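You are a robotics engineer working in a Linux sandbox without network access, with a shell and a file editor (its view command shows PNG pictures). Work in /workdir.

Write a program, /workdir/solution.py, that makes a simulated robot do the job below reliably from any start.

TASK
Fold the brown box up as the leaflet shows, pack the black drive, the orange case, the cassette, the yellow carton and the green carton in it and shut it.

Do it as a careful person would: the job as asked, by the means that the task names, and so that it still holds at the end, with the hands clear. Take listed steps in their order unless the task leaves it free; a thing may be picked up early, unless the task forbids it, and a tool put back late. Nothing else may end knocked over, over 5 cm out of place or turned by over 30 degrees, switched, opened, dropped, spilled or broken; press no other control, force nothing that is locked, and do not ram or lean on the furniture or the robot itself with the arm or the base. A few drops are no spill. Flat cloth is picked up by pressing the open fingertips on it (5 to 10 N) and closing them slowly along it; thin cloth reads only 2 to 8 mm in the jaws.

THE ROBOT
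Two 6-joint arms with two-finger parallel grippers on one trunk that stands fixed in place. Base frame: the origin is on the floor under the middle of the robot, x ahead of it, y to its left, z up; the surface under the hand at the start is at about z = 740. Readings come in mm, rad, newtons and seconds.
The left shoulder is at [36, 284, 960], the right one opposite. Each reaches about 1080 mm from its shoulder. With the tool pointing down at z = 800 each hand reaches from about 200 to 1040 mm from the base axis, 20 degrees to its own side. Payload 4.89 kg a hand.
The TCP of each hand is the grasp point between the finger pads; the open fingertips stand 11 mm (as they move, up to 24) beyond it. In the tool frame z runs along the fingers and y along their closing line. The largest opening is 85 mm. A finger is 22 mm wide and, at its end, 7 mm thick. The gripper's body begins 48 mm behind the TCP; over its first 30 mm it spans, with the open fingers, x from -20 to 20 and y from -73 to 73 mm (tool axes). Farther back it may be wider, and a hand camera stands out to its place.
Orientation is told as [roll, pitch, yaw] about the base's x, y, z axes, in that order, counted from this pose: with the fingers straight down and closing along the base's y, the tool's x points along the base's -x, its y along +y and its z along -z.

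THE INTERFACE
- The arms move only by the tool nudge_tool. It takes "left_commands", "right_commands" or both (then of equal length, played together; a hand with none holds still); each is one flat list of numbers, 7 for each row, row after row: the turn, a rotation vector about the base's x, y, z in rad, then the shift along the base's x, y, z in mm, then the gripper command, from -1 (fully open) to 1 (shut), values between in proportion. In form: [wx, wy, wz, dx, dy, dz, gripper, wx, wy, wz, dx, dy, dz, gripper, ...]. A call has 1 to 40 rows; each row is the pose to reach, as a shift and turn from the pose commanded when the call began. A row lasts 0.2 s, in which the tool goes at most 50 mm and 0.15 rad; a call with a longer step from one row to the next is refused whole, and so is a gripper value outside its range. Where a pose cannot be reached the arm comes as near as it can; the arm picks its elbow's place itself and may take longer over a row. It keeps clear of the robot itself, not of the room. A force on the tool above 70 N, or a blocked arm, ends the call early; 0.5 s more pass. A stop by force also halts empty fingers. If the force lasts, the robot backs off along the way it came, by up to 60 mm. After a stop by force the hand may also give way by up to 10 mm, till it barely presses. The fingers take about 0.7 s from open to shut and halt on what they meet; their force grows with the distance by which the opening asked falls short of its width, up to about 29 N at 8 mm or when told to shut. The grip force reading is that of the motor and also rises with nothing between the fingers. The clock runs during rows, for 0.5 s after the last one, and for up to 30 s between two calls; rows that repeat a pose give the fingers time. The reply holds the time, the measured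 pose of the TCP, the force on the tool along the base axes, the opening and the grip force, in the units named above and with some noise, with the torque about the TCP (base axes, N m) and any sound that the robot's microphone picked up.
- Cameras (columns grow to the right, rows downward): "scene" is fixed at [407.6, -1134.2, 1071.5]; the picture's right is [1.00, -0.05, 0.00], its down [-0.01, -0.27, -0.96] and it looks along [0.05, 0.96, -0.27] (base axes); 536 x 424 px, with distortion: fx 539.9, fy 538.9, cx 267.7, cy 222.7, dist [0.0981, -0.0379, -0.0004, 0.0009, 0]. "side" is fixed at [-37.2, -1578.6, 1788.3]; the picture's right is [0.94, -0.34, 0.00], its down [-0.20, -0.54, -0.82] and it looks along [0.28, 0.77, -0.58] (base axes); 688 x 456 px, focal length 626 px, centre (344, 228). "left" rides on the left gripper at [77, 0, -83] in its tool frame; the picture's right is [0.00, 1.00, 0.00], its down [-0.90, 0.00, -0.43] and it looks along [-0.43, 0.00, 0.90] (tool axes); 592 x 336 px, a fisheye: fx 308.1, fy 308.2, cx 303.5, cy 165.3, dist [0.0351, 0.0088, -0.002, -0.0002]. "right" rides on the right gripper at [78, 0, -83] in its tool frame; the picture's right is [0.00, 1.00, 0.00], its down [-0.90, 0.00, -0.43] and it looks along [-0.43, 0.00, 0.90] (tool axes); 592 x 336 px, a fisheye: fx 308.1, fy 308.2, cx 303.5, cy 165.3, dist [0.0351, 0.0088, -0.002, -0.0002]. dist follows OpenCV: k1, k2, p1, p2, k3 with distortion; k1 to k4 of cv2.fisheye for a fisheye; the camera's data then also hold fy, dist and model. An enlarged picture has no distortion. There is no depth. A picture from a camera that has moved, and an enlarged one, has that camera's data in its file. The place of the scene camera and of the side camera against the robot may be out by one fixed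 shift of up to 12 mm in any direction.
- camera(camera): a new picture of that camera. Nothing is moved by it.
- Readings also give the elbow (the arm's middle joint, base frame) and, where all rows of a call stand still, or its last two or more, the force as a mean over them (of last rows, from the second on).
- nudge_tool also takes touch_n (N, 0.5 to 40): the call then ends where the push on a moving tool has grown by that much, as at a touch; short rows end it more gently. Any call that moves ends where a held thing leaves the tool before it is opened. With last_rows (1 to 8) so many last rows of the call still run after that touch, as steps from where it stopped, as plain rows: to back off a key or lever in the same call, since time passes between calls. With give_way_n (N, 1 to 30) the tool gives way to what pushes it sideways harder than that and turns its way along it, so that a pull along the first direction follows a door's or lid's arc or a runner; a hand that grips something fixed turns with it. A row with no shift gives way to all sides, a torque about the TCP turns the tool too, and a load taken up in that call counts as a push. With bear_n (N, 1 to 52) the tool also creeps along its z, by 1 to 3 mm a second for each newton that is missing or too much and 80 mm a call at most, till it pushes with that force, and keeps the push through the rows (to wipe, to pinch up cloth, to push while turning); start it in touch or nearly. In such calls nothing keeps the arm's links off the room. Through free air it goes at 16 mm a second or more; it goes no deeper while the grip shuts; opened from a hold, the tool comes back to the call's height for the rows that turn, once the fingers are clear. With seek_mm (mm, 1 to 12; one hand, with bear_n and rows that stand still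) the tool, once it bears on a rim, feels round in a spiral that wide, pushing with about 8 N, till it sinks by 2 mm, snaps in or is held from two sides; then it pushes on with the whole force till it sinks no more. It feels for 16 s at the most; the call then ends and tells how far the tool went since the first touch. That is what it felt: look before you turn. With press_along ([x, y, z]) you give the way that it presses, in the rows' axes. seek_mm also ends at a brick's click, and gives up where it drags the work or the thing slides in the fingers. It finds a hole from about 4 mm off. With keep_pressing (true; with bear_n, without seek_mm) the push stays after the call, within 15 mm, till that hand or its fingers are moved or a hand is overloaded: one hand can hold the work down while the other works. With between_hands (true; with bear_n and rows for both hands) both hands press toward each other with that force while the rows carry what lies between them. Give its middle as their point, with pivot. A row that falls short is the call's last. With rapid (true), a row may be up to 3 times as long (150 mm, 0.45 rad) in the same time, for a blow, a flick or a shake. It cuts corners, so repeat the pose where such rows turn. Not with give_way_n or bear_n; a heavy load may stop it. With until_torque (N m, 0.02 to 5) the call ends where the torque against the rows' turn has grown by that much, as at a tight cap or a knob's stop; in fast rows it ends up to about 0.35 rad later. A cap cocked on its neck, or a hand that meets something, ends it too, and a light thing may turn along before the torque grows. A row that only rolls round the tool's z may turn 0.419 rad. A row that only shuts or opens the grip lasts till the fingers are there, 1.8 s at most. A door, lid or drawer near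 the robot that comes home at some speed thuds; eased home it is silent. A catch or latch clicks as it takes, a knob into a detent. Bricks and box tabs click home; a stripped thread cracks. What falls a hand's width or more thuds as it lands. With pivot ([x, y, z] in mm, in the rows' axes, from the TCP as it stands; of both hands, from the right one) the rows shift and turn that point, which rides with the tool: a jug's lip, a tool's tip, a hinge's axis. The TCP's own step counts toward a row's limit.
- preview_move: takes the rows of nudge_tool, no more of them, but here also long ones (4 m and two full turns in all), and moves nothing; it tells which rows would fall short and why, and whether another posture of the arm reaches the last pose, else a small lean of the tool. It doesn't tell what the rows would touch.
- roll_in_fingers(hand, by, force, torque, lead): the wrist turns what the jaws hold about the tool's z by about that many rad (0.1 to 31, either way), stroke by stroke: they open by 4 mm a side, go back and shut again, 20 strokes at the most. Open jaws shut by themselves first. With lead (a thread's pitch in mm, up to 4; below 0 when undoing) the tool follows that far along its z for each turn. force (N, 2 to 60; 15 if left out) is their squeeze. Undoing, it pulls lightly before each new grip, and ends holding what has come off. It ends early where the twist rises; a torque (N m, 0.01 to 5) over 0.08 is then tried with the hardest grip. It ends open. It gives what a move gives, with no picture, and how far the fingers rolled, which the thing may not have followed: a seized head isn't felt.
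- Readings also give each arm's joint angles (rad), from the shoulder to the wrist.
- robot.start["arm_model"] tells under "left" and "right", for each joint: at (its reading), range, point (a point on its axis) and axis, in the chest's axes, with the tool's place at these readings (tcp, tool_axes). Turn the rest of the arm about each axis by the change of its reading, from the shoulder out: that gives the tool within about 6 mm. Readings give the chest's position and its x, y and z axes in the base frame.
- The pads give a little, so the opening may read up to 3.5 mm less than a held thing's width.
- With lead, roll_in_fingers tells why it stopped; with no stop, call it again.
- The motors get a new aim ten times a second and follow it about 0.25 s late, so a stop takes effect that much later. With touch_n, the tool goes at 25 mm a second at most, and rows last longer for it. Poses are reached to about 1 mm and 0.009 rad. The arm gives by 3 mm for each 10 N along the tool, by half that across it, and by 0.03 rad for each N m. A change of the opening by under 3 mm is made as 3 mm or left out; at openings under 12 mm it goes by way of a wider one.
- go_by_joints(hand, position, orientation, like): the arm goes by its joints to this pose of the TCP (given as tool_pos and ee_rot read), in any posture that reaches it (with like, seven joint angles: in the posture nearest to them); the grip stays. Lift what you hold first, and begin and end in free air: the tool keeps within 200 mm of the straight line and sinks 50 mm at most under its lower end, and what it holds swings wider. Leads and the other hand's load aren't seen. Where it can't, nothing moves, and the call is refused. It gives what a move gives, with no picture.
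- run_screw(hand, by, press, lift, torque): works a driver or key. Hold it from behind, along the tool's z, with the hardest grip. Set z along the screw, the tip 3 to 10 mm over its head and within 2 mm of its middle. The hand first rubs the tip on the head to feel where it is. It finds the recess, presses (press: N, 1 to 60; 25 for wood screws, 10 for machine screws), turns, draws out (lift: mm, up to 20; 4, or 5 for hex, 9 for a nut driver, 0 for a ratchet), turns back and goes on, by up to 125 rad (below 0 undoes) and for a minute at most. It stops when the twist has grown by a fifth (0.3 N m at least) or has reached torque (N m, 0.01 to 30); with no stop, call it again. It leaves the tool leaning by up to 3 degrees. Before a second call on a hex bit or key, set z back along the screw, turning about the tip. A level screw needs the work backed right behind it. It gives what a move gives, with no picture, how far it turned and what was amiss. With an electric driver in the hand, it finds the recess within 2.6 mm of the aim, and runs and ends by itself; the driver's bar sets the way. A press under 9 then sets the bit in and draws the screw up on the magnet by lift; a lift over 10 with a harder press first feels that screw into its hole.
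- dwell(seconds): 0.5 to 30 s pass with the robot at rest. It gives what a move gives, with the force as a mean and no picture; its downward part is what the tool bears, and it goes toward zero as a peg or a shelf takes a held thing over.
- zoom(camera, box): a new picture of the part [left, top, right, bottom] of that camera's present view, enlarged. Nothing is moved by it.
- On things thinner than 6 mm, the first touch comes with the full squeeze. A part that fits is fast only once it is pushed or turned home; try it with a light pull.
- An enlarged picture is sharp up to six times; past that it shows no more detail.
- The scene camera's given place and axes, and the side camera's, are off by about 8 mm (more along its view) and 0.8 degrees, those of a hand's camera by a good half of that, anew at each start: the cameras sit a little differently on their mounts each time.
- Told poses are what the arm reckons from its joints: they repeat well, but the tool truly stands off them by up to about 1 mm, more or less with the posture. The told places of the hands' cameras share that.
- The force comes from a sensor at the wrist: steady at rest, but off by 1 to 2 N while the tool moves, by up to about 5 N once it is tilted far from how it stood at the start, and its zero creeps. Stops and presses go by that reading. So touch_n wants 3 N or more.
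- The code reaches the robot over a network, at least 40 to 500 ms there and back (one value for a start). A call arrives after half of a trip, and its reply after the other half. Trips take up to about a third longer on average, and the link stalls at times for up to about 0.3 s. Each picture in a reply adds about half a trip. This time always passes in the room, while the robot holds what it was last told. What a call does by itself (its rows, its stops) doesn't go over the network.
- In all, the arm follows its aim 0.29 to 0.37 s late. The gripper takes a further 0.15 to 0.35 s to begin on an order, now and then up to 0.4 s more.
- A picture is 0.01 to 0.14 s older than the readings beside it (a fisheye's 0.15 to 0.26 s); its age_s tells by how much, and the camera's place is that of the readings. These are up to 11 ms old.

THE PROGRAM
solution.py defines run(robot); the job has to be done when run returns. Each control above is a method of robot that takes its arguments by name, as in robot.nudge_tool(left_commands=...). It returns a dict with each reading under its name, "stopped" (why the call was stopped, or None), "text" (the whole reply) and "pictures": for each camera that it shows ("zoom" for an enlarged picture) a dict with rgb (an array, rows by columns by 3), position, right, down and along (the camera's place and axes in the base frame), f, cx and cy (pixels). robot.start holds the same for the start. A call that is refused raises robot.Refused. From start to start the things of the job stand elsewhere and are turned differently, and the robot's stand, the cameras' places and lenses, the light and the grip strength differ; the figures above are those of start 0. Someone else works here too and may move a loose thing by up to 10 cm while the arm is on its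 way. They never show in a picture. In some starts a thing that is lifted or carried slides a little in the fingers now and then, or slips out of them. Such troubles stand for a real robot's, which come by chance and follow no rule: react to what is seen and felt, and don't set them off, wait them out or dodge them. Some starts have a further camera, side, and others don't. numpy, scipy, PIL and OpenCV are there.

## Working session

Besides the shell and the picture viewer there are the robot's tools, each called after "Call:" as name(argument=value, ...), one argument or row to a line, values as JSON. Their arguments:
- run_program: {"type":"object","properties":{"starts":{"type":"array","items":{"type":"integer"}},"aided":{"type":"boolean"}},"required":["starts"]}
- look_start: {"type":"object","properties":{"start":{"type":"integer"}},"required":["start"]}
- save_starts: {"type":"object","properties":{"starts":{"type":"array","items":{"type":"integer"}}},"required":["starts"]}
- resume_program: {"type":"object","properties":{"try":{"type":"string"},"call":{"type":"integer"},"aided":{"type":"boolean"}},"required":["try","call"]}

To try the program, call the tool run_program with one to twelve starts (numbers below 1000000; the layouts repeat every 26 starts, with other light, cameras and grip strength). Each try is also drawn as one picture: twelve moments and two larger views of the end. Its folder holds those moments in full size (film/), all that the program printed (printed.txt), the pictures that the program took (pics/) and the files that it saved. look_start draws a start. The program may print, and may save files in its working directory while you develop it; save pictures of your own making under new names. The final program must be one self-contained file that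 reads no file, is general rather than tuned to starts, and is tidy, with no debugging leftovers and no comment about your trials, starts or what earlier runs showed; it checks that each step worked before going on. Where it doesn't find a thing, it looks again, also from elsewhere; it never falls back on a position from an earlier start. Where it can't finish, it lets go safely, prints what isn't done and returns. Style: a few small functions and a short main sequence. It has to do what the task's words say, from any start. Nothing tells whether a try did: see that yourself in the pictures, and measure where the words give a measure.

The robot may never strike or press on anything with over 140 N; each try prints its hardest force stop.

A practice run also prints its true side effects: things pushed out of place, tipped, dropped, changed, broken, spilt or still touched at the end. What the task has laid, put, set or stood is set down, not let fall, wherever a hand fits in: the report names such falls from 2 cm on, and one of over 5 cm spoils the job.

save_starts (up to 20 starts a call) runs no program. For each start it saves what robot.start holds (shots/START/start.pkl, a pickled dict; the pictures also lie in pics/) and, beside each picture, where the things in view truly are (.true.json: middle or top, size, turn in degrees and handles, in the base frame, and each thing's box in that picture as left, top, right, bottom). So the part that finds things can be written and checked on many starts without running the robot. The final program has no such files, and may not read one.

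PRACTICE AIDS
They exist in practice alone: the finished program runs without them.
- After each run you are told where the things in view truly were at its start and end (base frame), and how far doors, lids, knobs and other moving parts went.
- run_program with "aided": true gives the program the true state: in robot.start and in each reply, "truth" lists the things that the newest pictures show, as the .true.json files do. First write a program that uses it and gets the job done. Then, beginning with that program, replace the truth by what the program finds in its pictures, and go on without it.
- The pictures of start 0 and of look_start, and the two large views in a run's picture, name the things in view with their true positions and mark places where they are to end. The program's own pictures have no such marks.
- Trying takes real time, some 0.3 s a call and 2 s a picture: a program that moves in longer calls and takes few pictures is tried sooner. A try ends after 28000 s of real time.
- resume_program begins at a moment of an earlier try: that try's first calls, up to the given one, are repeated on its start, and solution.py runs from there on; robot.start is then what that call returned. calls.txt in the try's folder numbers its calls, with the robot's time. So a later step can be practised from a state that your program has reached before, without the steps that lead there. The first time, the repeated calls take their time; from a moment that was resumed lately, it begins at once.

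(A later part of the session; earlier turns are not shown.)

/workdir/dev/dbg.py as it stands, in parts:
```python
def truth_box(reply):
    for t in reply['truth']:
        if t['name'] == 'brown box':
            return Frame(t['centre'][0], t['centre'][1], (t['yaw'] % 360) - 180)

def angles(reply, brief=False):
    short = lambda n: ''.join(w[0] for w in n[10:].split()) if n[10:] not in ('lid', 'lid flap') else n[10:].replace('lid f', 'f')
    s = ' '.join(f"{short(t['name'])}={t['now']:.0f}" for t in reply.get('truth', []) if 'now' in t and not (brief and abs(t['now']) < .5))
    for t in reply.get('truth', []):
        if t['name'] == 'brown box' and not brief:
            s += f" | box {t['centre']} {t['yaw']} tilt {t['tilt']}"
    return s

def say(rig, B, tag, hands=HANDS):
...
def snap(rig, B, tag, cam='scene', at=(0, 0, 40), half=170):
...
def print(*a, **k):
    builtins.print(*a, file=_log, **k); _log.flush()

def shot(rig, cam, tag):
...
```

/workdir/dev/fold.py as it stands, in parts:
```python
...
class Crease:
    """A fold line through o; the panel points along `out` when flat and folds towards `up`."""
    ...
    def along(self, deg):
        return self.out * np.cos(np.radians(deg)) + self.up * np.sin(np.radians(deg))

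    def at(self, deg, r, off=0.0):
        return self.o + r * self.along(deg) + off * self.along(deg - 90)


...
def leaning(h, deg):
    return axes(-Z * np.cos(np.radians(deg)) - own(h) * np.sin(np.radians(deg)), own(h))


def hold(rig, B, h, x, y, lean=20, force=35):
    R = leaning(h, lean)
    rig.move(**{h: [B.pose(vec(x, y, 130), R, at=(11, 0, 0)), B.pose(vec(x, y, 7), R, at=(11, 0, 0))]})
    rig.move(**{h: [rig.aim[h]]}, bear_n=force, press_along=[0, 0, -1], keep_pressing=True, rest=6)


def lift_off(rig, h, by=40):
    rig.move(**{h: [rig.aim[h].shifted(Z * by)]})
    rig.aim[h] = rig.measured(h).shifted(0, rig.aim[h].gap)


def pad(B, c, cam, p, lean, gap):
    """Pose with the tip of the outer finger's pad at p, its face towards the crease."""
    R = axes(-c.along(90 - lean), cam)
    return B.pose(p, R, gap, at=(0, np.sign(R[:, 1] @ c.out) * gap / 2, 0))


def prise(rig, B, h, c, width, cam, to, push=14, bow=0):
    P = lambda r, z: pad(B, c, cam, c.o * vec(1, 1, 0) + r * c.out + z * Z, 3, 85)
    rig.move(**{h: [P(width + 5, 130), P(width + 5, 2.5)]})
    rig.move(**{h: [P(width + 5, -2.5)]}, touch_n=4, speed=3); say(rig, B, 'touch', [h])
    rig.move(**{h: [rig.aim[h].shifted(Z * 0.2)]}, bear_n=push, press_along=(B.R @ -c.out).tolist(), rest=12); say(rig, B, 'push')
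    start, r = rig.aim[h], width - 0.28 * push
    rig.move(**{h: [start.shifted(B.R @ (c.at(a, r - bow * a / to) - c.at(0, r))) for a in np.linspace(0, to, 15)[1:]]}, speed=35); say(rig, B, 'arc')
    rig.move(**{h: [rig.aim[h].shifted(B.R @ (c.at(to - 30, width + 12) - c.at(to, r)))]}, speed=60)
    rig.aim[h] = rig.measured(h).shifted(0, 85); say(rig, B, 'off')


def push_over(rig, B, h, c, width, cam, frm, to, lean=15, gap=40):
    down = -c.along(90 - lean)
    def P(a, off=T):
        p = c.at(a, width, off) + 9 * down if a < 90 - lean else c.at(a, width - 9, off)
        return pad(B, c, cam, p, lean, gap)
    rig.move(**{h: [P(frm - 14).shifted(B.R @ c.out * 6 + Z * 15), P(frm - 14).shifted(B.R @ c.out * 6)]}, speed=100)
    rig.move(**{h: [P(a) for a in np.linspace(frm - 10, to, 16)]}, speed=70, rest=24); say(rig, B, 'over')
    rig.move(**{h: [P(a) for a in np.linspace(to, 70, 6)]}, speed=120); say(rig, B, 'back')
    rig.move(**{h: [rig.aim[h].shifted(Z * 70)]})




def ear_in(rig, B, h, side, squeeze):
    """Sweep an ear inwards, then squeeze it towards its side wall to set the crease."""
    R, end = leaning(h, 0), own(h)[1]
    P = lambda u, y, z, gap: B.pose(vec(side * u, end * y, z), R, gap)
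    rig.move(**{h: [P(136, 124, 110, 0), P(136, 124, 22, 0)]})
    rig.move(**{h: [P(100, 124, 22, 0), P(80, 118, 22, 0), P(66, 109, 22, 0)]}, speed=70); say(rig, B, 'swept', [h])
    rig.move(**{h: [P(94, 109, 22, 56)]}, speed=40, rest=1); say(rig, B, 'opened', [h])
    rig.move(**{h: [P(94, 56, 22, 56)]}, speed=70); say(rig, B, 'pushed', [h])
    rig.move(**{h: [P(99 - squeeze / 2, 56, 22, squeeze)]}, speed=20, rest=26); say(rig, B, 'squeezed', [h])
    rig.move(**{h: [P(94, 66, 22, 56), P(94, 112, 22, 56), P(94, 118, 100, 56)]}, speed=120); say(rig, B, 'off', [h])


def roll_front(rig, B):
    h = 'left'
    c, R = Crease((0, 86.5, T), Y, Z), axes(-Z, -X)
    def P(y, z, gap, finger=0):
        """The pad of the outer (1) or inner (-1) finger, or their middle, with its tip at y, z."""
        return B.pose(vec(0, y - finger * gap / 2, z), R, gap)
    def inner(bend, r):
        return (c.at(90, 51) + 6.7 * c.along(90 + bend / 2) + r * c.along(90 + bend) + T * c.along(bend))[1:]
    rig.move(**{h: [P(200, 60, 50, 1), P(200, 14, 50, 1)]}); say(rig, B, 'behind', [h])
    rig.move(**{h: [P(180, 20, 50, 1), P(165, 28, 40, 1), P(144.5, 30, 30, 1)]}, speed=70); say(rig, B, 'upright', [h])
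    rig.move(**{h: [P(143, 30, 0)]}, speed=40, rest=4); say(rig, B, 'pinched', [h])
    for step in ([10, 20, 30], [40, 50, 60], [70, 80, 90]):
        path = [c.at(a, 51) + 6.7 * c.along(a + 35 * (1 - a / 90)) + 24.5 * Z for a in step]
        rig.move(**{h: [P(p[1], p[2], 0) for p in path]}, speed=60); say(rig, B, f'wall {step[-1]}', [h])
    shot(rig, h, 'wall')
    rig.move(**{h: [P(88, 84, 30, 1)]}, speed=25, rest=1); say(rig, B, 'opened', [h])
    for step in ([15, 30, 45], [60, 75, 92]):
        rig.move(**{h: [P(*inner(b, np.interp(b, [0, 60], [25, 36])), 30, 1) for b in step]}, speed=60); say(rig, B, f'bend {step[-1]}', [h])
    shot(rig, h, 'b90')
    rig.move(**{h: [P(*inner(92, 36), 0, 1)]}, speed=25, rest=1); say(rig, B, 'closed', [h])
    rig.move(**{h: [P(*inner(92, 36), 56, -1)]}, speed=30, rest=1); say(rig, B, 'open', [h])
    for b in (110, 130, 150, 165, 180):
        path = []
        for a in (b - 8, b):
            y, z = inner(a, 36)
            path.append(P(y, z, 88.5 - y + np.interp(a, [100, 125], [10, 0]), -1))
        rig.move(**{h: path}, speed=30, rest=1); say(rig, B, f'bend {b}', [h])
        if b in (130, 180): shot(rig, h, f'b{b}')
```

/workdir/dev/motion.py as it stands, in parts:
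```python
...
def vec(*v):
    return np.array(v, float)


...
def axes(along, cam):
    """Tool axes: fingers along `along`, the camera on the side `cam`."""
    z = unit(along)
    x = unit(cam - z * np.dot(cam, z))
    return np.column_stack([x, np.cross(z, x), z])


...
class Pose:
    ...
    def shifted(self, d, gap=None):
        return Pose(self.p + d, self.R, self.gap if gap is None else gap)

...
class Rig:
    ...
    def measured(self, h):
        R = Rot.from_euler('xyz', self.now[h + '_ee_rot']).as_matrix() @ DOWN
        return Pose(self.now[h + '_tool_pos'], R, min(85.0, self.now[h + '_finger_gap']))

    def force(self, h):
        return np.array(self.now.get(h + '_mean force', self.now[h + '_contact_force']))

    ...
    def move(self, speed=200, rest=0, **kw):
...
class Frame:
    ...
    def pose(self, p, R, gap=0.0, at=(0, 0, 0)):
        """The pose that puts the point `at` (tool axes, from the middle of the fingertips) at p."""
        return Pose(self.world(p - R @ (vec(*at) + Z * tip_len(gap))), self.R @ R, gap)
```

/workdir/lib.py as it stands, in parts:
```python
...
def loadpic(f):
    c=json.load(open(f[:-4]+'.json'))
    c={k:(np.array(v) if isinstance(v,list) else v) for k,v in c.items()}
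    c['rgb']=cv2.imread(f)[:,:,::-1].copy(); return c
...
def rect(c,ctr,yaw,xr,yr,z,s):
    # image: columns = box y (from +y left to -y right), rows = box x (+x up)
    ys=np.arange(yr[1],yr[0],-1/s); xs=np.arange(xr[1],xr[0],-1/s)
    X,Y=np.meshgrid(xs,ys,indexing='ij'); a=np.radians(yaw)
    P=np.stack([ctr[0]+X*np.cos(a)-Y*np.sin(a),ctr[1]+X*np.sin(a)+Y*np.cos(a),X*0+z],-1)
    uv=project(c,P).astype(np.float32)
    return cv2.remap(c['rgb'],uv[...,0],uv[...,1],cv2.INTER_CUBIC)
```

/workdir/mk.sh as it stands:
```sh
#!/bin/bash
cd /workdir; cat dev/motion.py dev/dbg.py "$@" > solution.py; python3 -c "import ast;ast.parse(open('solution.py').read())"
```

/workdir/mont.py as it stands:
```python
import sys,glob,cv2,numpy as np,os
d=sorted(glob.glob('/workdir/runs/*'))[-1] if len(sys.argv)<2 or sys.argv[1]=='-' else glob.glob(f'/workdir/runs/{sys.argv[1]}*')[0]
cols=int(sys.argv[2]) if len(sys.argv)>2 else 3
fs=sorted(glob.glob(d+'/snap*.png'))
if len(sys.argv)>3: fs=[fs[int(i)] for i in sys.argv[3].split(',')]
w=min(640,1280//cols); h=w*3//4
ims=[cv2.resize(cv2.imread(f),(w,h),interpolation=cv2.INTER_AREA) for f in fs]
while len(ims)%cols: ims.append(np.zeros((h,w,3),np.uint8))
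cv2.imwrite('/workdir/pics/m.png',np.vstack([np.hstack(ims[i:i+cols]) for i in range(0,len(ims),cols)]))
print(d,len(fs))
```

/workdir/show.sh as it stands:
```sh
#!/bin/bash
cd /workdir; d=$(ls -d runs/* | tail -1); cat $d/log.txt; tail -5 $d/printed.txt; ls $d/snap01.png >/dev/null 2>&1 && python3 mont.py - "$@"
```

```bash
cd /workdir && tail -16 runs/018_start7/calls.txt | tr '\n' ';'; cat > dev/e3.py <<'EOF'
def run(robot):
    rig = Rig(robot); B = truth_box(robot.start)
    rig.aim['left'].gap = 9.5
    R = leaning('right', 22)
    lift_off(rig, 'right', 70)
    rig.move(right=[B.pose(vec(80, 40, 85), R), B.pose(vec(80, 83, 75), R), B.pose(vec(80, 83, 66), R)], speed=100); say(rig, B, 'above')
    for f in (20, 35, 48):
        rig.move(right=[rig.aim['right']], bear_n=f, press_along=[0, 0, -1], keep_pressing=True, rest=8); say(rig, B, f'press {f}')
    shot(rig, 'left', 'pressed')
    rig.move(left=[rig.aim['left'].shifted(0, 0)], rest=5); say(rig, B, 'squeeze')
    print(rig.now['text'][:100], rig.now['text'][-300:])
    shot(rig, 'right', 'squeezed')
    rig.move(left=[rig.aim['left'].shifted(0, 30)], rest=5); say(rig, B, 'open')
    lift_off(rig, 'right', 30)
    rig.move(left=[rig.aim['left'].shifted(Z*100,30)], speed=80); say(rig,B,'end')
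    shot(rig,'left','end')
EOF
./mk.sh dev/fold.py dev/e3.py
```

```text
71 165.4 s nudge_tool;72 167.6 s nudge_tool;73 169.5 s nudge_tool;74 169.8 s camera;75 171.9 s nudge_tool;76 174.5 s nudge_tool;77 176.2 s nudge_tool;78 178.3 s nudge_tool;79 180.4 s nudge_tool;80 180.7 s camera;81 183.2 s nudge_tool;82 185.2 s nudge_tool;83 185.5 s camera;84 187.4 s nudge_tool;85 189.7 s nudge_tool;86 190.0 s camera;
```

Call:
resume_program(
  try="runs/018_start7",
  call=80,
  aided=true,
)

```text
start 7: the program ran to its end; ended at 204 s after 12 calls; force stops 0; side effects: none; picture: runs/020_start7/film.png
truly, at the start (base frame, mm): brown box middle [567.0, -146.0, 741.0], turned 175.0 degrees; black drive middle [492.0, 161.0, 752.0], turned 169.0 degrees; brown box inside top [567.0, -147.0, 743.0], turned 175.0 degrees; orange case middle [409.0, 170.0, 752.0], turned 161.0 degrees; cassette middle [451.0, 314.0, 752.0], turned 168.0 degrees; yellow carton middle [531.0, 294.0, 757.0], turned 162.0 degrees; green carton middle [449.0, 236.0, 757.0], turned -102.0 degrees; brown box left side middle [689.0, -156.0, 741.0], turned to 0.0 degrees (shut 90.0, open 0.0); brown box left front ear middle [699.0, -44.0, 741.0], turned to -0.0 degrees (shut 90.0, open 0.0); brown box front wall middle [577.0, -34.0, 741.0], turned to -0.0 degrees (shut 90.0, open 0.0); brown box wall top middle [580.0, -5.0, 741.0], turned to -0.0 degrees (shut 90.0, open 0.0); brown box inner wall middle [582.0, 23.0, 741.0], turned to -0.0 degrees (shut 90.0, open 0.0); rushes tray middle [470.0, 237.0, 745.0], turned 166.0 degrees; brown box left back ear middle [679.0, -268.0, 741.0], turned to 0.0 degrees (shut 90.0, open 0.0); brown box back wall middle [558.0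, -257.0, 741.0], turned to -0.0 degrees (shut 90.0, open 0.0); brown box right side middle [446.0, -135.0, 741.0], turned to 0.0 degrees (shut 90.0, open 0.0)
truly, at the end (base frame, mm): brown box middle [576.0, -147.0, 742.0], turned 177.0 degrees; black drive middle [492.0, 161.0, 752.0], turned 169.0 degrees; brown box inside top [576.0, -148.0, 743.0], turned 177.0 degrees; orange case middle [409.0, 170.0, 752.0], turned 161.0 degrees; cassette middle [451.0, 314.0, 752.0], turned 168.0 degrees; yellow carton middle [531.0, 294.0, 757.0], turned 162.0 degrees; green carton middle [449.0, 236.0, 757.0], turned -102.0 degrees; brown box left front ear middle [648.0, -67.0, 767.0], turned to 89.6 degrees (shut 90.0, open 0.0); brown box wall top middle [581.0, -63.0, 792.0], turned to 93.2 degrees (shut 90.0, open 0.0); brown box left side middle [673.0, -152.0, 767.0], turned to 89.8 degrees (shut 90.0, open 0.0); brown box inner wall middle [581.0, -67.0, 767.0], turned to 86.0 degrees (shut 90.0, open 0.0); brown box front wall middle [581.0, -60.0, 767.0], turned to 89.5 degrees (shut 90.0, open 0.0); brown box right side middle [480.0, -141.0, 767.0], turned to 89.8 degrees (shut 90.0, open 0.0); brown box left back ear middle [677.0, -262.0, 767.0], turned to -22.3 degrees (shut 90.0, open 0.0); brown box back wall middle [570.0, -259.0, 742.0], turned to -0.0 degrees (shut 90.0, open 0.0); brown box right back ear middle [459.0, -248.0, 767.0], turned to -32.1 degrees (shut 90.0, open 0.0)
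truly, parts that move: brown box left side turns from 90 (shut) to 0 (open) degrees: 0 at the start, 0 to 89.8 on the way, 89.8 at the end; brown box left front ear turns from 90 (shut) to 0 (open) degrees: -0 at the start, -0 to 90.1 on the way, 89.6 at the end; brown box front wall turns from 90 (shut) to 0 (open) degrees: -0 at the start, -0 to 90.5 on the way, 89.5 at the end; brown box wall top turns from 90 (shut) to 0 (open) degrees: -0 at the start, -0 to 95 on the way, 93.2 at the end; brown box inner wall turns from 90 (shut) to 0 (open) degrees: -0 at the start, -0 to 125.6 on the way, 86 at the end; brown box left back ear turns from 90 (shut) to 0 (open) degrees: 0 at the start, -22.4 to 0 on the way, -22.3 at the end; brown box back wall turns from 90 (shut) to 0 (open) degrees: -0 at the start, -0.9 to 0.3 on the way, -0 at the end; brown box right side turns from 90 (shut) to 0 (open) degrees: 0 at the start, 0 to 89.8 on the way, 89.8 at the end
```

```bash
cd /workdir && ./show.sh 3 | cut -c1-200
```

```text
above t=185.3 L tip[0.9, 84.7, 19.4] F[-1.4, 5.2, 0.1] g10.8 R tip[81.5, 80.9, 69.3] F[3.2, -5.1, 1.6] g0.0 wt=55 iw=121 fw=90 lfe=90 rfe=90 ls=88 rs=88 lbe=-22
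press 20 t=188.0 L tip[0.6, 83.0, 19.4] F[-2.5, 4.4, 0.2] g10.3 R tip[81.6, 83.3, 55.7] F[2.2, -5.1, 13.3] g0.0 wt=57 iw=120 fw=90 lfe=90 rfe=90 ls=88 rs=88 lbe=-22 bw=-1
press 35 t=189.8 L tip[0.6, 83.3, 19.4] F[-0.3, 2.8, -0.7] g9.9 R tip[81.7, 82.8, 54.1] F[-2.9, -4.4, 28.8] g0.0 wt=81 iw=99 fw=90 lfe=90 rfe=90 ls=89 rs=89 lbe=-22 STOP 5 (left hand): the held thing 
press 48 t=192.6 L tip[0.7, 83.4, 19.4] F[2.3, 0.7, -1.6] g9.9 R tip[82.2, 83.3, 52.0] F[-8.5, -3.5, 38.4] g0.0 wt=95 fw=90 iw=86 lfe=90 rfe=90 ls=90 rs=90 lbe=-22 bw=-1
  shot pressed wt=95 fw=90 iw=86 lfe=90 rfe=90 ls=90 rs=90 lbe=-22 bw=-1 | box [575.0, -147.0, 743.0] 177.0 tilt 1
squeeze t=195.7 L tip[1.1, 83.7, 19.5] F[4.1, 0.8, -0.5] g9.7 R tip[82.6, 83.3, 52.0] F[-10.4, -3.7, 49.1] g0.0 wt=95 fw=90 iw=86 lfe=90 rfe=90 ls=90 rs=90 lbe=-22 bw=-1
t: 195.7
left_tool_pos: [578.8, -63.5, 784.0]
left_ee_rot: [-0.002, -0.004, -0.064]
left_contact_for _grip_force: 30.5
right_joint angles: [0.182, 0.632, 0.0, 1.735, 2.489, 1.176, -1.302]
right_elbow: [306.0, -367.9, 1303.2]
left joints allow a turn about the tool's z of: [3.491, -2.443]
chest position: [-0.9, 0.1, 959.9]
chest axes: [[1.0, 0.0, 0.0012], [0.0, 1.0, -0.0001], [-0.0012, 0.0001, 1.0]]
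  shot squeezed wt=95 fw=90 iw=86 lfe=90 rfe=90 ls=90 rs=90 lbe=-22 bw=-1 | box [576.0, -147.0, 742.0] 177.0 tilt 0
open t=199.4 L tip[1.3, 83.4, 20.0] F[0.1, 0.2, -0.2] g30.4 R tip[83.0, 83.7, 51.7] F[-8.9, -3.0, 48.4] g0.0 wt=95 fw=90 iw=86 lfe=90 rfe=90 ls=90 rs=90 lbe=-22 bw=-1
end t=203.0 L tip[1.1, 83.0, 119.9] F[-0.2, -0.4, -0.1] g30.4 R tip[82.0, 82.9, 60.2] F[1.0, -0.0, -0.3] g0.0 lfe=90 wt=93 ls=90 iw=86 fw=90 rfe=90 rs=90 lbe=-22
  shot end lfe=90 wt=93 ls=90 iw=86 fw=90 rfe=90 rs=90 lbe=-22 bw=-0 | box [576.0, -147.0, 742.0] 177.0 tilt 0
/workdir/runs/020_start7 3
```

```bash
cd /workdir
ls runs/004_start0/pics | grep right.png; python3 - <<'EOF'
from lib import *
c=loadpic('runs/004_start0/pics/027_right.png'); print(c['position'], c['along'])
ims=[]
for n in ('020','023','025','027'):
    c=loadpic(f'runs/004_start0/pics/{n}_right.png'); print(n,c['position'])
c=loadpic('runs/003_start0/pics/010_right.png')
best=None
for n in ('020','023','025','027'):
    c=loadpic(f'runs/004_start0/pics/{n}_right.png')
    im=rect(c,(410,-282),-23,(-160,160),(-360,-60),742.8,2)
    ims.append(im)
m=np.vstack([np.hstack(ims[:2]),np.hstack(ims[2:])])
cv2.imwrite('pics/a.png',m[:,:,::-1])
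EOF
```

```text
000_right.png
003_right.png
006_right.png
009_right.png
012_right.png
016_right.png
020_right.png
023_right.png
025_right.png
027_right.png
[ 415.  -149.6  987.2] [ 4.7e-03 -1.0e-04 -1.0e+00]
020 [ 364.3 -199.1 1057. ]
023 [ 314.  -349.9 1057.1]
025 [ 264.3 -479.9 1057.4]
027 [ 415.  -149.6  987.2]
```

View /workdir/pics/a.png

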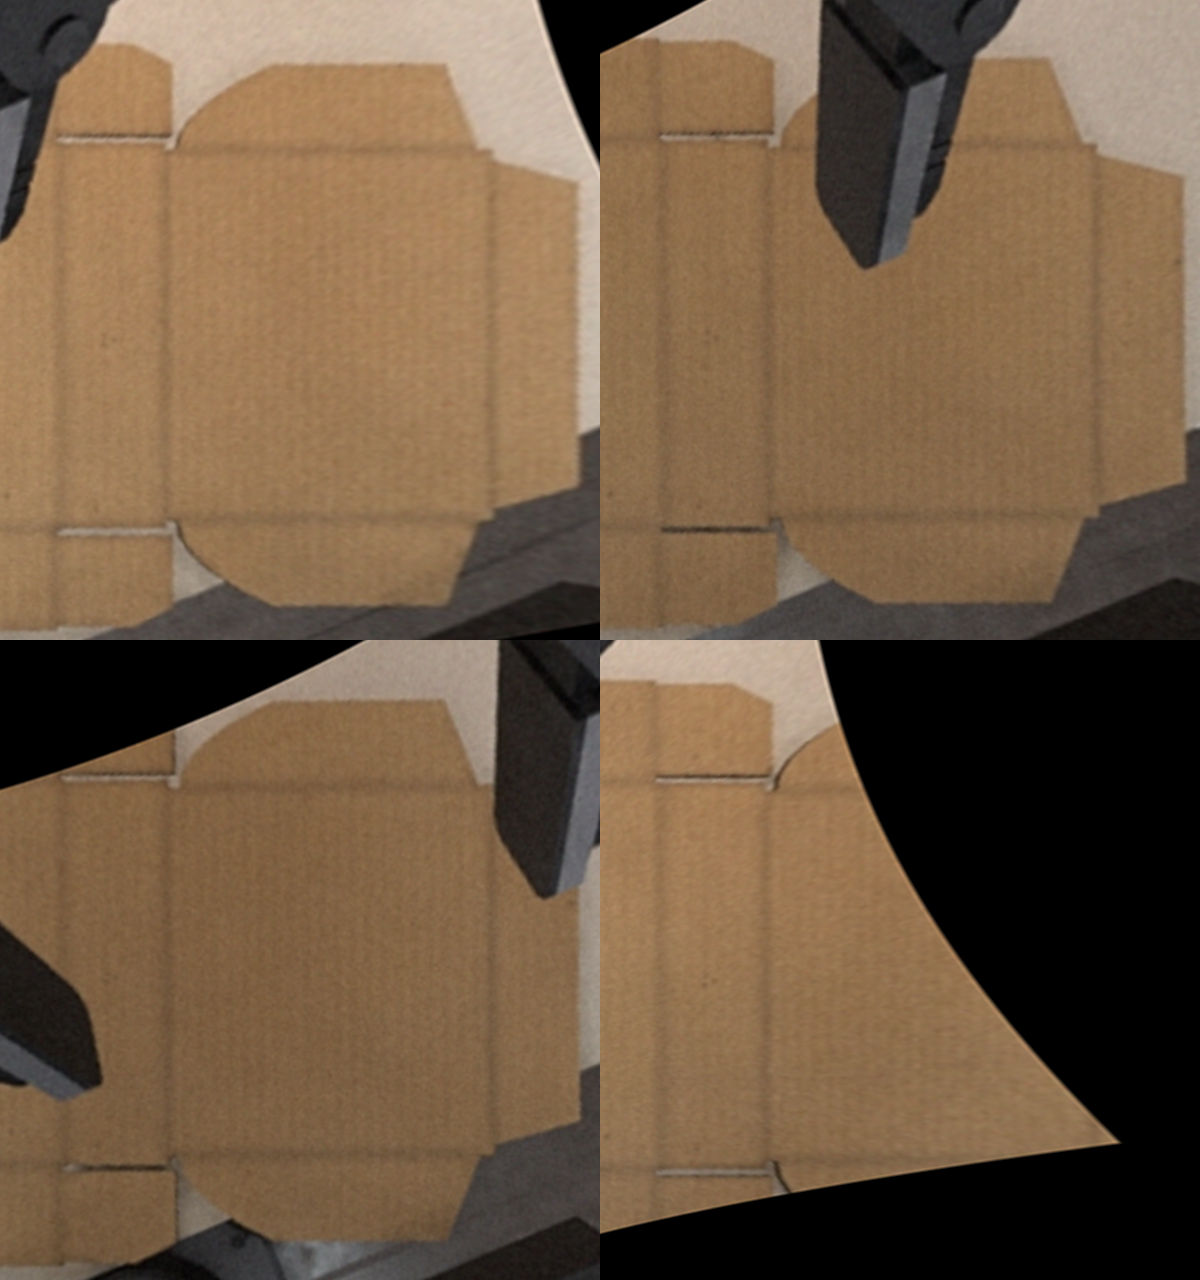

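```bash
cd /workdir && python3 - <<'EOF'
s=open('/workdir/dev/fold.py').read()
s=s[:s.index('def roll_front')]
s=s.replace("[P(136, 124, 110, 0), P(136, 124, 22, 0)]","[P(152, 124, 110, 0), P(152, 124, 22, 0)]")
open('/workdir/dev/fold.py','w').write(s)
EOF
cat > dev/e3.py <<'EOF'
def run(robot):
    rig = Rig(robot); B = truth_box(robot.start)
    rig.move(right=[B.pose(vec(80,60,120), leaning('right',20)), B.pose(vec(0,-150,150), leaning('right',0))], left=[rig.aim['left'].shifted(Z*30), B.pose(vec(0,60,150), leaning('left',10))])
    hold(rig,B,'left',0,30,lean=10)
    shot(rig,'right','back')
    for s in (-1,1):
        ear_in(rig,truth_box(rig.now),'right',s,24)
    rig.move(right=[B.pose(vec(0,-290,150), leaning('right',0), 85)])
    lift_off(rig,'left',110)
    shot(rig,'right','ears')
    B = truth_box(rig.now)
    hold(rig,B,'left',0,-160)
    for s in (-1,1):
        c = Crease((92*s,-245,T), s*X, Z)
        prise(rig,truth_box(rig.now),'right',c,43,-Y,70)
        push_over(rig,truth_box(rig.now),'right',c,43,-Y,35,163)
    rig.move(right=[B.pose(vec(0,-305,130), axes(-Z,-X), 85)])
    shot(rig,'right','wings')
    prise(rig,truth_box(rig.now),'right',Crease((0,-301,T),-Y,Z),42,-X,70)
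    shot(rig,'right','flap')
    snap(rig,B,'flap',cam='side',at=(0,-120,30),half=260)
EOF
./mk.sh dev/fold.py dev/e3.py
```

```text
(no output)
```

Call:
resume_program(
  try="runs/020_start7",
  call=92,
  aided=true,
)

```text
start 7: the program ran to its end; ended at 333 s after 49 calls; force stops 0; side effects: rushes box lid is still touched; picture: runs/021_start7/film.png
truly, at the start (base frame, mm): brown box middle [567.0, -146.0, 741.0], turned 175.0 degrees; black drive middle [492.0, 161.0, 752.0], turned 169.0 degrees; brown box inside top [567.0, -147.0, 743.0], turned 175.0 degrees; orange case middle [409.0, 170.0, 752.0], turned 161.0 degrees; cassette middle [451.0, 314.0, 752.0], turned 168.0 degrees; yellow carton middle [531.0, 294.0, 757.0], turned 162.0 degrees; green carton middle [449.0, 236.0, 757.0], turned -102.0 degrees; brown box left side middle [689.0, -156.0, 741.0], turned to 0.0 degrees (shut 90.0, open 0.0); brown box left front ear middle [699.0, -44.0, 741.0], turned to -0.0 degrees (shut 90.0, open 0.0); brown box front wall middle [577.0, -34.0, 741.0], turned to -0.0 degrees (shut 90.0, open 0.0); brown box wall top middle [580.0, -5.0, 741.0], turned to -0.0 degrees (shut 90.0, open 0.0); brown box inner wall middle [582.0, 23.0, 741.0], turned to -0.0 degrees (shut 90.0, open 0.0); rushes tray middle [470.0, 237.0, 745.0], turned 166.0 degrees; brown box left back ear middle [679.0, -268.0, 741.0], turned to 0.0 degrees (shut 90.0, open 0.0); brown box back wall middle [558.0, -257.0, 741.0], turned to -0.0 degrees (shut 90.0, open 0.0); brown box right side middle [446.0, -135.0, 741.0], turned to 0.0 degrees (shut 90.0, open 0.0)
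truly, at the end (base frame, mm): brown box middle [580.0, -148.0, 742.0], turned 177.0 degrees; black drive middle [492.0, 161.0, 752.0], turned 169.0 degrees; brown box inside top [580.0, -150.0, 743.0], turned 177.0 degrees; orange case middle [409.0, 170.0, 752.0], turned 161.0 degrees; cassette middle [451.0, 314.0, 752.0], turned 168.0 degrees; yellow carton middle [531.0, 294.0, 757.0], turned 162.0 degrees; green carton middle [449.0, 236.0, 757.0], turned -102.0 degrees; brown box lid flap middle [562.0, -466.0, 753.0], turned to 32.0 degrees (shut 90.0, open 0.0); brown box back wall middle [574.0, -260.0, 741.0], turned to -0.2 degrees (shut 90.0, open 0.0); brown box lid middle [568.0, -367.0, 741.0], turned to 0.2 degrees (shut 90.0, open 0.0); brown box left back ear middle [643.0, -236.0, 767.0], turned to 88.7 degrees (shut 90.0, open 0.0); brown box right back ear middle [508.0, -228.0, 767.0], turned to 88.7 degrees (shut 90.0, open 0.0); brown box left lid wing middle [659.0, -376.0, 761.0], turned to 92.0 degrees (shut 90.0, open 0.0); brown box right lid wing middle [456.0, -364.0, 743.0], turned to 4.5 degrees (shut 90.0, open 0.0); brown box left side middle [677.0, -154.0, 767.0], turned to 89.7 degrees (shut 90.0, open 0.0); brown box right side middle [484.0, -143.0, 767.0], turned to 89.7 degrees (shut 90.0, open 0.0)
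truly, parts that move: brown box left side turns from 90 (shut) to 0 (open) degrees: 0 at the start, 0 to 89.8 on the way, 89.7 at the end; brown box left front ear turns from 90 (shut) to 0 (open) degrees: -0 at the start, -0 to -0 on the way, -0 at the end; brown box front wall turns from 90 (shut) to 0 (open) degrees: -0 at the start, -0 to 90.5 on the way, 89.5 at the end; brown box wall top turns from 90 (shut) to 0 (open) degrees: -0 at the start, -0 to 95 on the way, 93.1 at the end; brown box inner wall turns from 90 (shut) to 0 (open) degrees: -0 at the start, -0 to 123.5 on the way, 86.1 at the end; brown box left back ear turns from 90 (shut) to 0 (open) degrees: 0 at the start, -22.3 to 152.4 on the way, 88.7 at the end; brown box back wall turns from 90 (shut) to 0 (open) degrees: -0 at the start, -0.9 to 0.3 on the way, -0.2 at the end; brown box right side turns from 90 (shut) to 0 (open) degrees: 0 at the start, 0 to 89.8 on the way, 89.7 at the end
```

```bash
cd /workdir && ./show.sh 3 | sed -E 's/ (lfe|rfe|fw|rs|ls)=(89|90)//g; s/ (wt=9[2-5]|iw=8[5-7])//g' | cut -c1-200
```

```text
  shot back bw=0 lbe=-22 rbe=-32 lid=-0 | box [576.0, -147.0, 741.0] 177.0 tilt 0
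swept t=218.3 R tip[-65.8, -109.8, 22.2] F[-0.8, -0.7, -0.3] g0.0 rbe=69
opened t=220.3 R tip[-94.0, -109.7, 22.4] F[0.2, -0.9, 0.3] g55.9 rbe=70
pushed t=222.0 R tip[-93.7, -56.2, 22.3] F[0.1, -0.6, 0.4] g55.9 rbe=143 lbe=-22
squeezed t=228.7 R tip[-87.3, -56.8, 22.3] F[0.1, -0.2, -0.8] g23.9 rbe=153 lbe=-22
off t=231.0 R tip[-93.8, -118.6, 100.1] F[0.3, -0.2, -0.6] g55.9 rbe=89 lbe=-22
swept t=236.6 R tip[65.9, -109.8, 22.6] F[0.8, -1.2, 0.1] g0.0 lbe=70 rbe=89
opened t=238.5 R tip[93.9, -109.4, 22.6] F[-0.2, -0.7, -0.2] g56.4 lbe=71 rbe=89
pushed t=240.2 R tip[93.9, -56.1, 22.8] F[-0.2, -0.3, -0.2] g56.4 lbe=143 rbe=89
squeezed t=246.9 R tip[86.8, -56.1, 22.1] F[0.0, -0.5, -0.2] g24.4 lbe=152 rbe=89
off t=249.2 R tip[94.3, -118.5, 100.7] F[0.0, -0.4, -0.3] g56.4 lbe=89 rbe=89
  shot ears rbe=89 lbe=89 flap=0 lid=0 | box [577.0, -147.0, 742.0] 177.0 tilt 0
touch t=263.2 R tip[-97.8, -244.7, 1.8] F[-0.5, -0.2, 0.5] g85.0 lbe=89 rbe=89 STOP 8 (right hand): the force on the tool changed by as much as 
push t=266.8 L tip[2.9, -170.2, 6.1] F[-3.8, 4.9, 33.4] g0.0 R tip[-89.4, -245.9, 1.8] F[-11.2, -4.7, 1.6] g85.0 lbe=89 rbe=89
arc t=270.5 L tip[3.8, -170.2, 5.8] F[-1.8, 4.3, 34.2] g0.0 R tip[-59.6, -245.2, 38.3] F[-0.5, 0.1, -0.4] g85.0 rlw=4 lbe=89 rbe=89
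off t=272.0 L tip[3.8, -170.2, 5.8] F[-1.3, 6.3, 34.2] g0.0 R tip[-88.4, -245.2, 37.4] F[-0.4, -0.2, -0.2] g85.0 rlw=4 lbe=89 rbe=89
over t=282.4 L tip[0.8, -169.5, 5.8] F[-1.6, 5.9, 34.4] g0.0 R tip[-40.4, -244.5, 17.8] F[-0.8, -0.2, 0.0] g39.6 rlw=4 lbe=89 rbe=89
back t=284.5 L tip[0.8, -169.5, 5.8] F[-1.1, 5.8, 34.4] g0.0 R tip[-86.3, -244.6, 38.0] F[-0.6, -0.6, -0.2] g39.6 rlw=4 lbe=89 rbe=89
touch t=291.3 R tip[98.1, -244.8, 1.0] F[-0.4, -0.5, 3.4] g85.0 lbe=89 rbe=89 rlw=4
push t=294.9 L tip[-0.2, -170.0, 5.7] F[-2.5, 3.9, 34.6] g0.0 R tip[90.7, -246.0, 0.9] F[11.8, -0.8, 0.7] g85.0 lbe=89 rbe=89 rlw=4
arc t=298.6 L tip[-0.3, -170.1, 5.7] F[-2.5, 4.0, 34.1] g0.0 R tip[63.6, -246.0, 39.5] F[7.3, -1.0, 6.7] g85.0 llw=70 lbe=89 rbe=89 rlw=4
off t=300.1 L tip[-0.3, -170.1, 5.7] F[-3.1, 3.7, 34.5] g0.0 R tip[88.9, -244.8, 35.1] F[-0.7, 0.3, -0.3] g85.0 llw=33 lbe=89 rbe=89 rlw=4
over t=311.2 L tip[-0.3, -170.2, 5.7] F[-2.6, 3.3, 34.1] g0.0 R tip[40.3, -245.1, 19.3] F[0.9, 1.1, 3.5] g40.5 llw=158 lbe=89 rbe=89 rlw=4
back t=313.3 L tip[-0.3, -170.2, 5.7] F[-3.0, 3.6, 34.7] g0.0 R tip[86.5, -245.3, 37.9] F[0.1, 0.8, 0.0] g40.0 llw=92 lbe=89 rbe=89 rlw=4
  shot wings bw=-0 lid=0 lbe=89 rbe=89 llw=92 rlw=4 flap=0 | box [580.0, -148.0, 742.0] 177.0 tilt 0
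touch t=323.0 R tip[0.5, -305.9, 1.5] F[0.1, 0.3, 3.0] g85.0 lbe=89 rbe=89 llw=92 rlw=4
push t=326.6 L tip[-0.2, -170.3, 5.7] F[-2.4, 3.4, 34.3] g0.0 R tip[0.3, -300.9, 1.2] F[-0.2, -11.8, 2.2] g85.0 lbe=89 rbe=89 llw=92 rlw=4
arc t=330.3 L tip[-0.2, -170.2, 5.7] F[-1.9, 3.2, 33.8] g0.0 R tip[0.6, -274.1, 40.5] F[-2.7, -8.4, 10.3] g85.0 flap=68 lbe=89 rbe=89 llw=92 rlw=4
off t=331.8 L tip[-0.1, -170.2, 5.7] F[-2.3, 3.8, 34.6] g0.0 R tip[0.1, -299.6, 34.9] F[-0.1, 0.4, -0.6] g85.0 flap=32 lbe=89 rbe=89 llw=92 rlw=4
  shot flap flap=32 bw=-0 lid=0 lbe=89 rbe=89 llw=92 rlw=4 | box [580.0, -148.0, 742.0] 177.0 tilt 0
  snap flap flap=32 bw=-0 lid=0 lbe=89 rbe=89 llw=92 rlw=4 | box [580.0, -148.0, 742.0] 177.0 tilt 0
/workdir/runs/021_start7 5
```

```bash
cd /workdir && python3 - <<'EOF'
s=open('/workdir/dev/fold.py').read()
i=s.index('def prise'); j=s.index('def push_over')
s=s[:i]+'''def prise(rig, B, h, c, width, cam, to=70, push=16):
    P = lambda r, z: pad(B, c, cam, c.o * vec(1, 1, 0) + r * c.out + z * Z, 3, 85)
    rig.move(**{h: [P(width + 6, 110)]})
    for attempt in range(3):
        rig.move(**{h: [P(width + 6, 4)]}, rest=2)
        free = rig.force(h)
        rig.move(**{h: [P(width + 6, -2.5)]}, speed=8, rest=3); say(rig, B, 'touch', [h])
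        load = (rig.force(h) - free)[2]
        rig.move(**{h: [rig.aim[h].shifted(Z * 0.3 * (load - 1.5))]}, bear_n=push, press_along=(B.R @ -c.out).tolist(), rest=12); say(rig, B, 'push', [h])
        start, r = rig.aim[h], width - 0.28 * push
        rig.move(**{h: [start.shifted(B.R @ (c.at(a, r) - c.at(0, r))) for a in np.linspace(0, to, 15)[1:]]}, speed=35, rest=2); say(rig, B, 'arc', [h])
        held = np.linalg.norm(rig.force(h) - free) > 3.5
        rig.move(**{h: [rig.aim[h].shifted(B.R @ (c.at(to - 30, width + 12) - c.at(to, r)))]}, speed=60)
        rig.aim[h] = rig.measured(h).shifted(0, 85)
        if held:
            return
        rig.move(**{h: [P(width + 6, 40)]})


'''+s[j:]
s+='''
def raise_lid(rig, B):
    h = 'right'
    flap, back = Crease((0, -301, T), -Y, Z), Crease((0, -86.5, T), -Y, Z)
    P = lambda y, z, gap: pad(B, flap, -X, vec(0, y, z), 0, gap)
    rig.move(**{h: [P(-350, 50, 50), P(-350, 10, 50)]})
    rig.move(**{h: [P(-332, 16, 50), P(-318, 20, 40), P(-302.5, 20, 30)]}, speed=70); say(rig, B, 'upright', [h])
    Q = lambda a, lean, gap=0: B.pose(back.at(a, 212.5) + 18.6 * back.along(90 + lean), axes(-back.along(90 + lean), -X), gap)
    rig.move(**{h: [Q(0, 0)]}, speed=40, rest=4); say(rig, B, 'pinched', [h])
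    lift_off(rig, 'left', 110)
    hold(rig, B, 'left', 0, 45, lean=10)
    for step in ([5, 10, 20], [30, 40, 50], [60, 70]):
        rig.move(**{h: [Q(a, a * 0.45) for a in step]}, speed=120); say(rig, B, f'lift {step[-1]}', [h])
    shot(rig, h, 'lifted')
    rig.move(**{h: [Q(70, 31.5, 40)]}, speed=40, rest=3); say(rig, B, 'open', [h])
    rig.move(**{h: [Q(70, 31.5, 40).shifted(B.R @ back.along(121) * 50)]}); say(rig, B, 'free', [h])
'''
open('/workdir/dev/fold.py','w').write(s)
s=open('/workdir/dev/dbg.py').read()
s=s.replace("if 'now' in t and not (brief and abs(t['now']) < .5))","if 'now' in t and not (brief and abs(t['now']) < .5) and not (short(t['name']) in HIDE and abs(t['now'] - 90) < 5))")
s+="\nHIDE = {'lfe', 'rfe', 'fw', 'rs', 'ls', 'wt', 'iw', 'lbe', 'rbe'}\n"
open('/workdir/dev/dbg.py','w').write(s)
EOF
cat > dev/e3.py <<'EOF'
def run(robot):
    rig = Rig(robot); B = truth_box(robot.start)
    rig.move(right=[rig.aim['right'].shifted(Z*90), B.pose(vec(-60,-245,130), leaning('right',0), 85)])
    c = Crease((-92,-245,T), -X, Z)
    prise(rig,truth_box(rig.now),'right',c,43,-Y)
    push_over(rig,truth_box(rig.now),'right',c,43,-Y,35,163)
    rig.move(right=[B.pose(vec(0,-325,130), axes(-Z,-X), 50)])
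    shot(rig,'right','wings')
    raise_lid(rig,truth_box(rig.now))
    shot(rig,'left','up')
    snap(rig,B,'up',at=(0,-100,80),half=260)
EOF
./mk.sh dev/fold.py dev/e3.py; tail -2 runs/021_start7/calls.txt
```

```text
140 332.7 s camera
141 333.1 s zoom
```

Call:
resume_program(
  try="runs/021_start7",
  call=140,
  aided=true,
)

```text
start 7: the program ran to its end; ended at 394 s after 28 calls; force stops 0; side effects: rushes box is still touched; picture: runs/022_start7/film.png
truly, at the start (base frame, mm): brown box middle [567.0, -146.0, 741.0], turned 175.0 degrees; black drive middle [492.0, 161.0, 752.0], turned 169.0 degrees; brown box inside top [567.0, -147.0, 743.0], turned 175.0 degrees; orange case middle [409.0, 170.0, 752.0], turned 161.0 degrees; cassette middle [451.0, 314.0, 752.0], turned 168.0 degrees; yellow carton middle [531.0, 294.0, 757.0], turned 162.0 degrees; green carton middle [449.0, 236.0, 757.0], turned -102.0 degrees; brown box left side middle [689.0, -156.0, 741.0], turned to 0.0 degrees (shut 90.0, open 0.0); brown box left front ear middle [699.0, -44.0, 741.0], turned to -0.0 degrees (shut 90.0, open 0.0); brown box front wall middle [577.0, -34.0, 741.0], turned to -0.0 degrees (shut 90.0, open 0.0); brown box wall top middle [580.0, -5.0, 741.0], turned to -0.0 degrees (shut 90.0, open 0.0); brown box inner wall middle [582.0, 23.0, 741.0], turned to -0.0 degrees (shut 90.0, open 0.0); rushes tray middle [470.0, 237.0, 745.0], turned 166.0 degrees; brown box left back ear middle [679.0, -268.0, 741.0], turned to 0.0 degrees (shut 90.0, open 0.0); brown box back wall middle [558.0, -257.0, 741.0], turned to -0.0 degrees (shut 90.0, open 0.0); brown box right side middle [446.0, -135.0, 741.0], turned to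 0.0 degrees (shut 90.0, open 0.0)
truly, at the end (base frame, mm): brown box middle [581.0, -148.0, 741.0], turned 177.0 degrees; black drive middle [492.0, 161.0, 752.0], turned 169.0 degrees; brown box inside top [581.0, -149.0, 743.0], turned 177.0 degrees; orange case middle [409.0, 170.0, 752.0], turned 161.0 degrees; cassette middle [451.0, 314.0, 752.0], turned 168.0 degrees; yellow carton middle [531.0, 294.0, 757.0], turned 162.0 degrees; green carton middle [449.0, 236.0, 757.0], turned -102.0 degrees; brown box inner wall middle [585.0, -68.0, 767.0], turned to 86.6 degrees (shut 90.0, open 0.0); brown box front wall middle [585.0, -61.0, 767.0], turned to 89.5 degrees (shut 90.0, open 0.0); brown box wall top middle [585.0, -64.0, 792.0], turned to 92.6 degrees (shut 90.0, open 0.0); brown box left front ear middle [652.0, -68.0, 767.0], turned to 89.6 degrees (shut 90.0, open 0.0); brown box right front ear middle [518.0, -61.0, 767.0], turned to 89.6 degrees (shut 90.0, open 0.0); brown box left side middle [677.0, -153.0, 767.0], turned to 89.6 degrees (shut 90.0, open 0.0); brown box right side middle [484.0, -143.0, 767.0], turned to 89.7 degrees (shut 90.0, open 0.0); brown box left back ear middle [644.0, -235.0, 767.0], turned to 88.6 degrees (shut 90.0, open 0.0); brown box right back ear middle [508.0, -228.0, 767.0], turned to 88.7 degrees (shut 90.0, open 0.0)
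truly, parts that move: brown box left side turns from 90 (shut) to 0 (open) degrees: 0 at the start, 0 to 89.8 on the way, 89.6 at the end; brown box left front ear turns from 90 (shut) to 0 (open) degrees: -0 at the start, -0 to 89.6 on the way, 89.6 at the end; brown box front wall turns from 90 (shut) to 0 (open) degrees: -0 at the start, -0 to 89.5 on the way, 89.5 at the end; brown box wall top turns from 90 (shut) to 0 (open) degrees: -0 at the start, -0 to 93.2 on the way, 92.6 at the end; brown box inner wall turns from 90 (shut) to 0 (open) degrees: -0 at the start, -0 to 86.6 on the way, 86.6 at the end; brown box left back ear turns from 90 (shut) to 0 (open) degrees: 0 at the start, -22.3 to 152.4 on the way, 88.6 at the end; brown box back wall turns from 90 (shut) to 0 (open) degrees: -0 at the start, -0.2 to 61.1 on the way, 15 at the end; brown box right side turns from 90 (shut) to 0 (open) degrees: 0 at the start, 0 to 89.8 on the way, 89.7 at the end
```

```bash
cd /workdir && ./show.sh 2 | cut -c1-200
```

```text
touch t=342.4 R tip[-98.6, -245.0, 1.4] F[-2.4, -0.0, 6.3] g85.0 rlw=4 llw=92 flap=32
push t=345.9 R tip[-91.7, -245.3, 1.0] F[-12.1, -1.5, 3.5] g85.0 rlw=4 llw=92 flap=32
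arc t=350.1 R tip[-63.3, -244.9, 37.5] F[-6.3, -1.4, 2.6] g85.0 rlw=71 flap=32 llw=92
over t=362.7 L tip[1.2, -170.4, 5.7] F[1.6, 2.5, 33.4] g0.0 R tip[-40.9, -244.9, 19.7] F[-1.6, -0.4, 3.9] g40.0 rlw=158 flap=32 llw=92
back t=364.9 L tip[1.2, -170.4, 5.7] F[1.9, 3.2, 33.4] g0.0 R tip[-86.6, -244.8, 38.2] F[-0.8, -0.2, -0.1] g40.0 rlw=92 llw=92 flap=32
  shot wings bw=-0 lid=0 llw=92 rlw=92 flap=32 | box [580.0, -149.0, 742.0] 177.0 tilt 0
upright t=373.9 R tip[0.2, -288.0, 20.7] F[1.3, -2.8, 0.2] g30.4 flap=88 llw=92 rlw=92
pinched t=376.1 R tip[-0.2, -300.3, 19.9] F[0.1, -4.7, -0.0] g2.8 flap=90 llw=92 rlw=92
lift 20 t=384.6 R tip[-0.5, -282.6, 92.7] F[-0.7, 0.7, -1.2] g2.8 flap=76 lid=11 rlw=92
lift 50 t=386.7 R tip[-0.8, -216.1, 181.4] F[-0.0, 0.3, -1.1] g2.8 flap=60 lid=12 rlw=92
lift 70 t=388.4 R tip[-0.6, -149.7, 217.2] F[-2.3, -0.4, 0.9] g2.8 flap=49 lid=11 bw=61
  shot lifted flap=49 lid=11 bw=61 | box [580.0, -147.0, 741.0] 177.0 tilt 0
open t=390.7 R tip[-0.3, -149.1, 217.1] F[-1.6, 0.5, 0.5] g40.0 flap=50 lid=8 bw=57
free t=392.0 R tip[-0.9, -123.8, 259.8] F[-1.2, 1.0, 0.4] g40.0 bw=15 lid=-3
  shot up bw=15 lid=-3 | box [581.0, -148.0, 741.0] 177.0 tilt 0
  snap up bw=15 | box [581.0, -148.0, 741.0] 177.0 tilt 0
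/workdir/runs/022_start7 4
```

```bash
cd /workdir
tail -8 runs/022_start7/calls.txt | tr '\n' ';'; cat > dev/e3.py <<'EOF'
BACK = Crease((0, -86.5, T), -Y, Z)
def lid_at(wall, bend, l, off=T):
    return BACK.at(wall, 51.5) + l * BACK.along(wall + bend) + off * BACK.along(wall + bend - 90)

def set_back(rig, B):
    h = 'right'
    P = lambda p, lean, gap=85: B.pose(p, axes(-BACK.along(90 + lean), -X), gap, at=(0, -gap / 2, 0))
    fold = lambda wall, bend, lean, gap=85: P(lid_at(wall, bend, 163, 2) - 16 * BACK.along(90 + lean), lean, gap)
    rig.move(**{h: [P(BACK.at(70, 212.5) + 18.6 * BACK.along(121.5) + T * BACK.along(31.5), 31.5, 30)]}, speed=20, rest=1); say(rig, B, 'open', [h])
    rig.move(**{h: [fold(61, 11, 25, 50), fold(66, 11, 5, 70)]}, speed=60); say(rig, B, 'slid', [h])
    for step in ([(78, 12, 5), (90, 14, 10)], [(90, 28, 15), (90, 42, 25)]):
        rig.move(**{h: [fold(*s, 70) for s in step]}, speed=120, rest=1); say(rig, B, f'push {step[-1]}', [h])
    shot(rig, 'left', 'set')
    rig.move(**{h: [rig.aim[h]]}, rest=15); say(rig, B, 'held', [h])
    for step in ([(90, 28, 15), (80, 26, 10), (65, 24, 0)], [(50, 20, -10), (35, 15, -20)]):
        rig.move(**{h: [fold(*s, 70) for s in step]}, speed=120, rest=1); say(rig, B, f'back {step[-1]}', [h])
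    rig.move(**{h: [rig.aim[h].shifted(Z * 60)]})

def run(robot):
    rig = Rig(robot); B = truth_box(robot.start)
    rig.aim['right'].gap = 0
    set_back(rig, B)
    snap(rig,B,'up',at=(0,-100,80),half=260,cam='side')
    shot(rig,'right','up')
EOF
./mk.sh dev/fold.py dev/e3.py
```

```text
161 386.7 s nudge_tool;162 388.4 s nudge_tool;163 388.8 s camera;164 390.7 s nudge_tool;165 392.0 s nudge_tool;166 392.3 s camera;167 392.8 s camera;168 393.3 s zoom;
```

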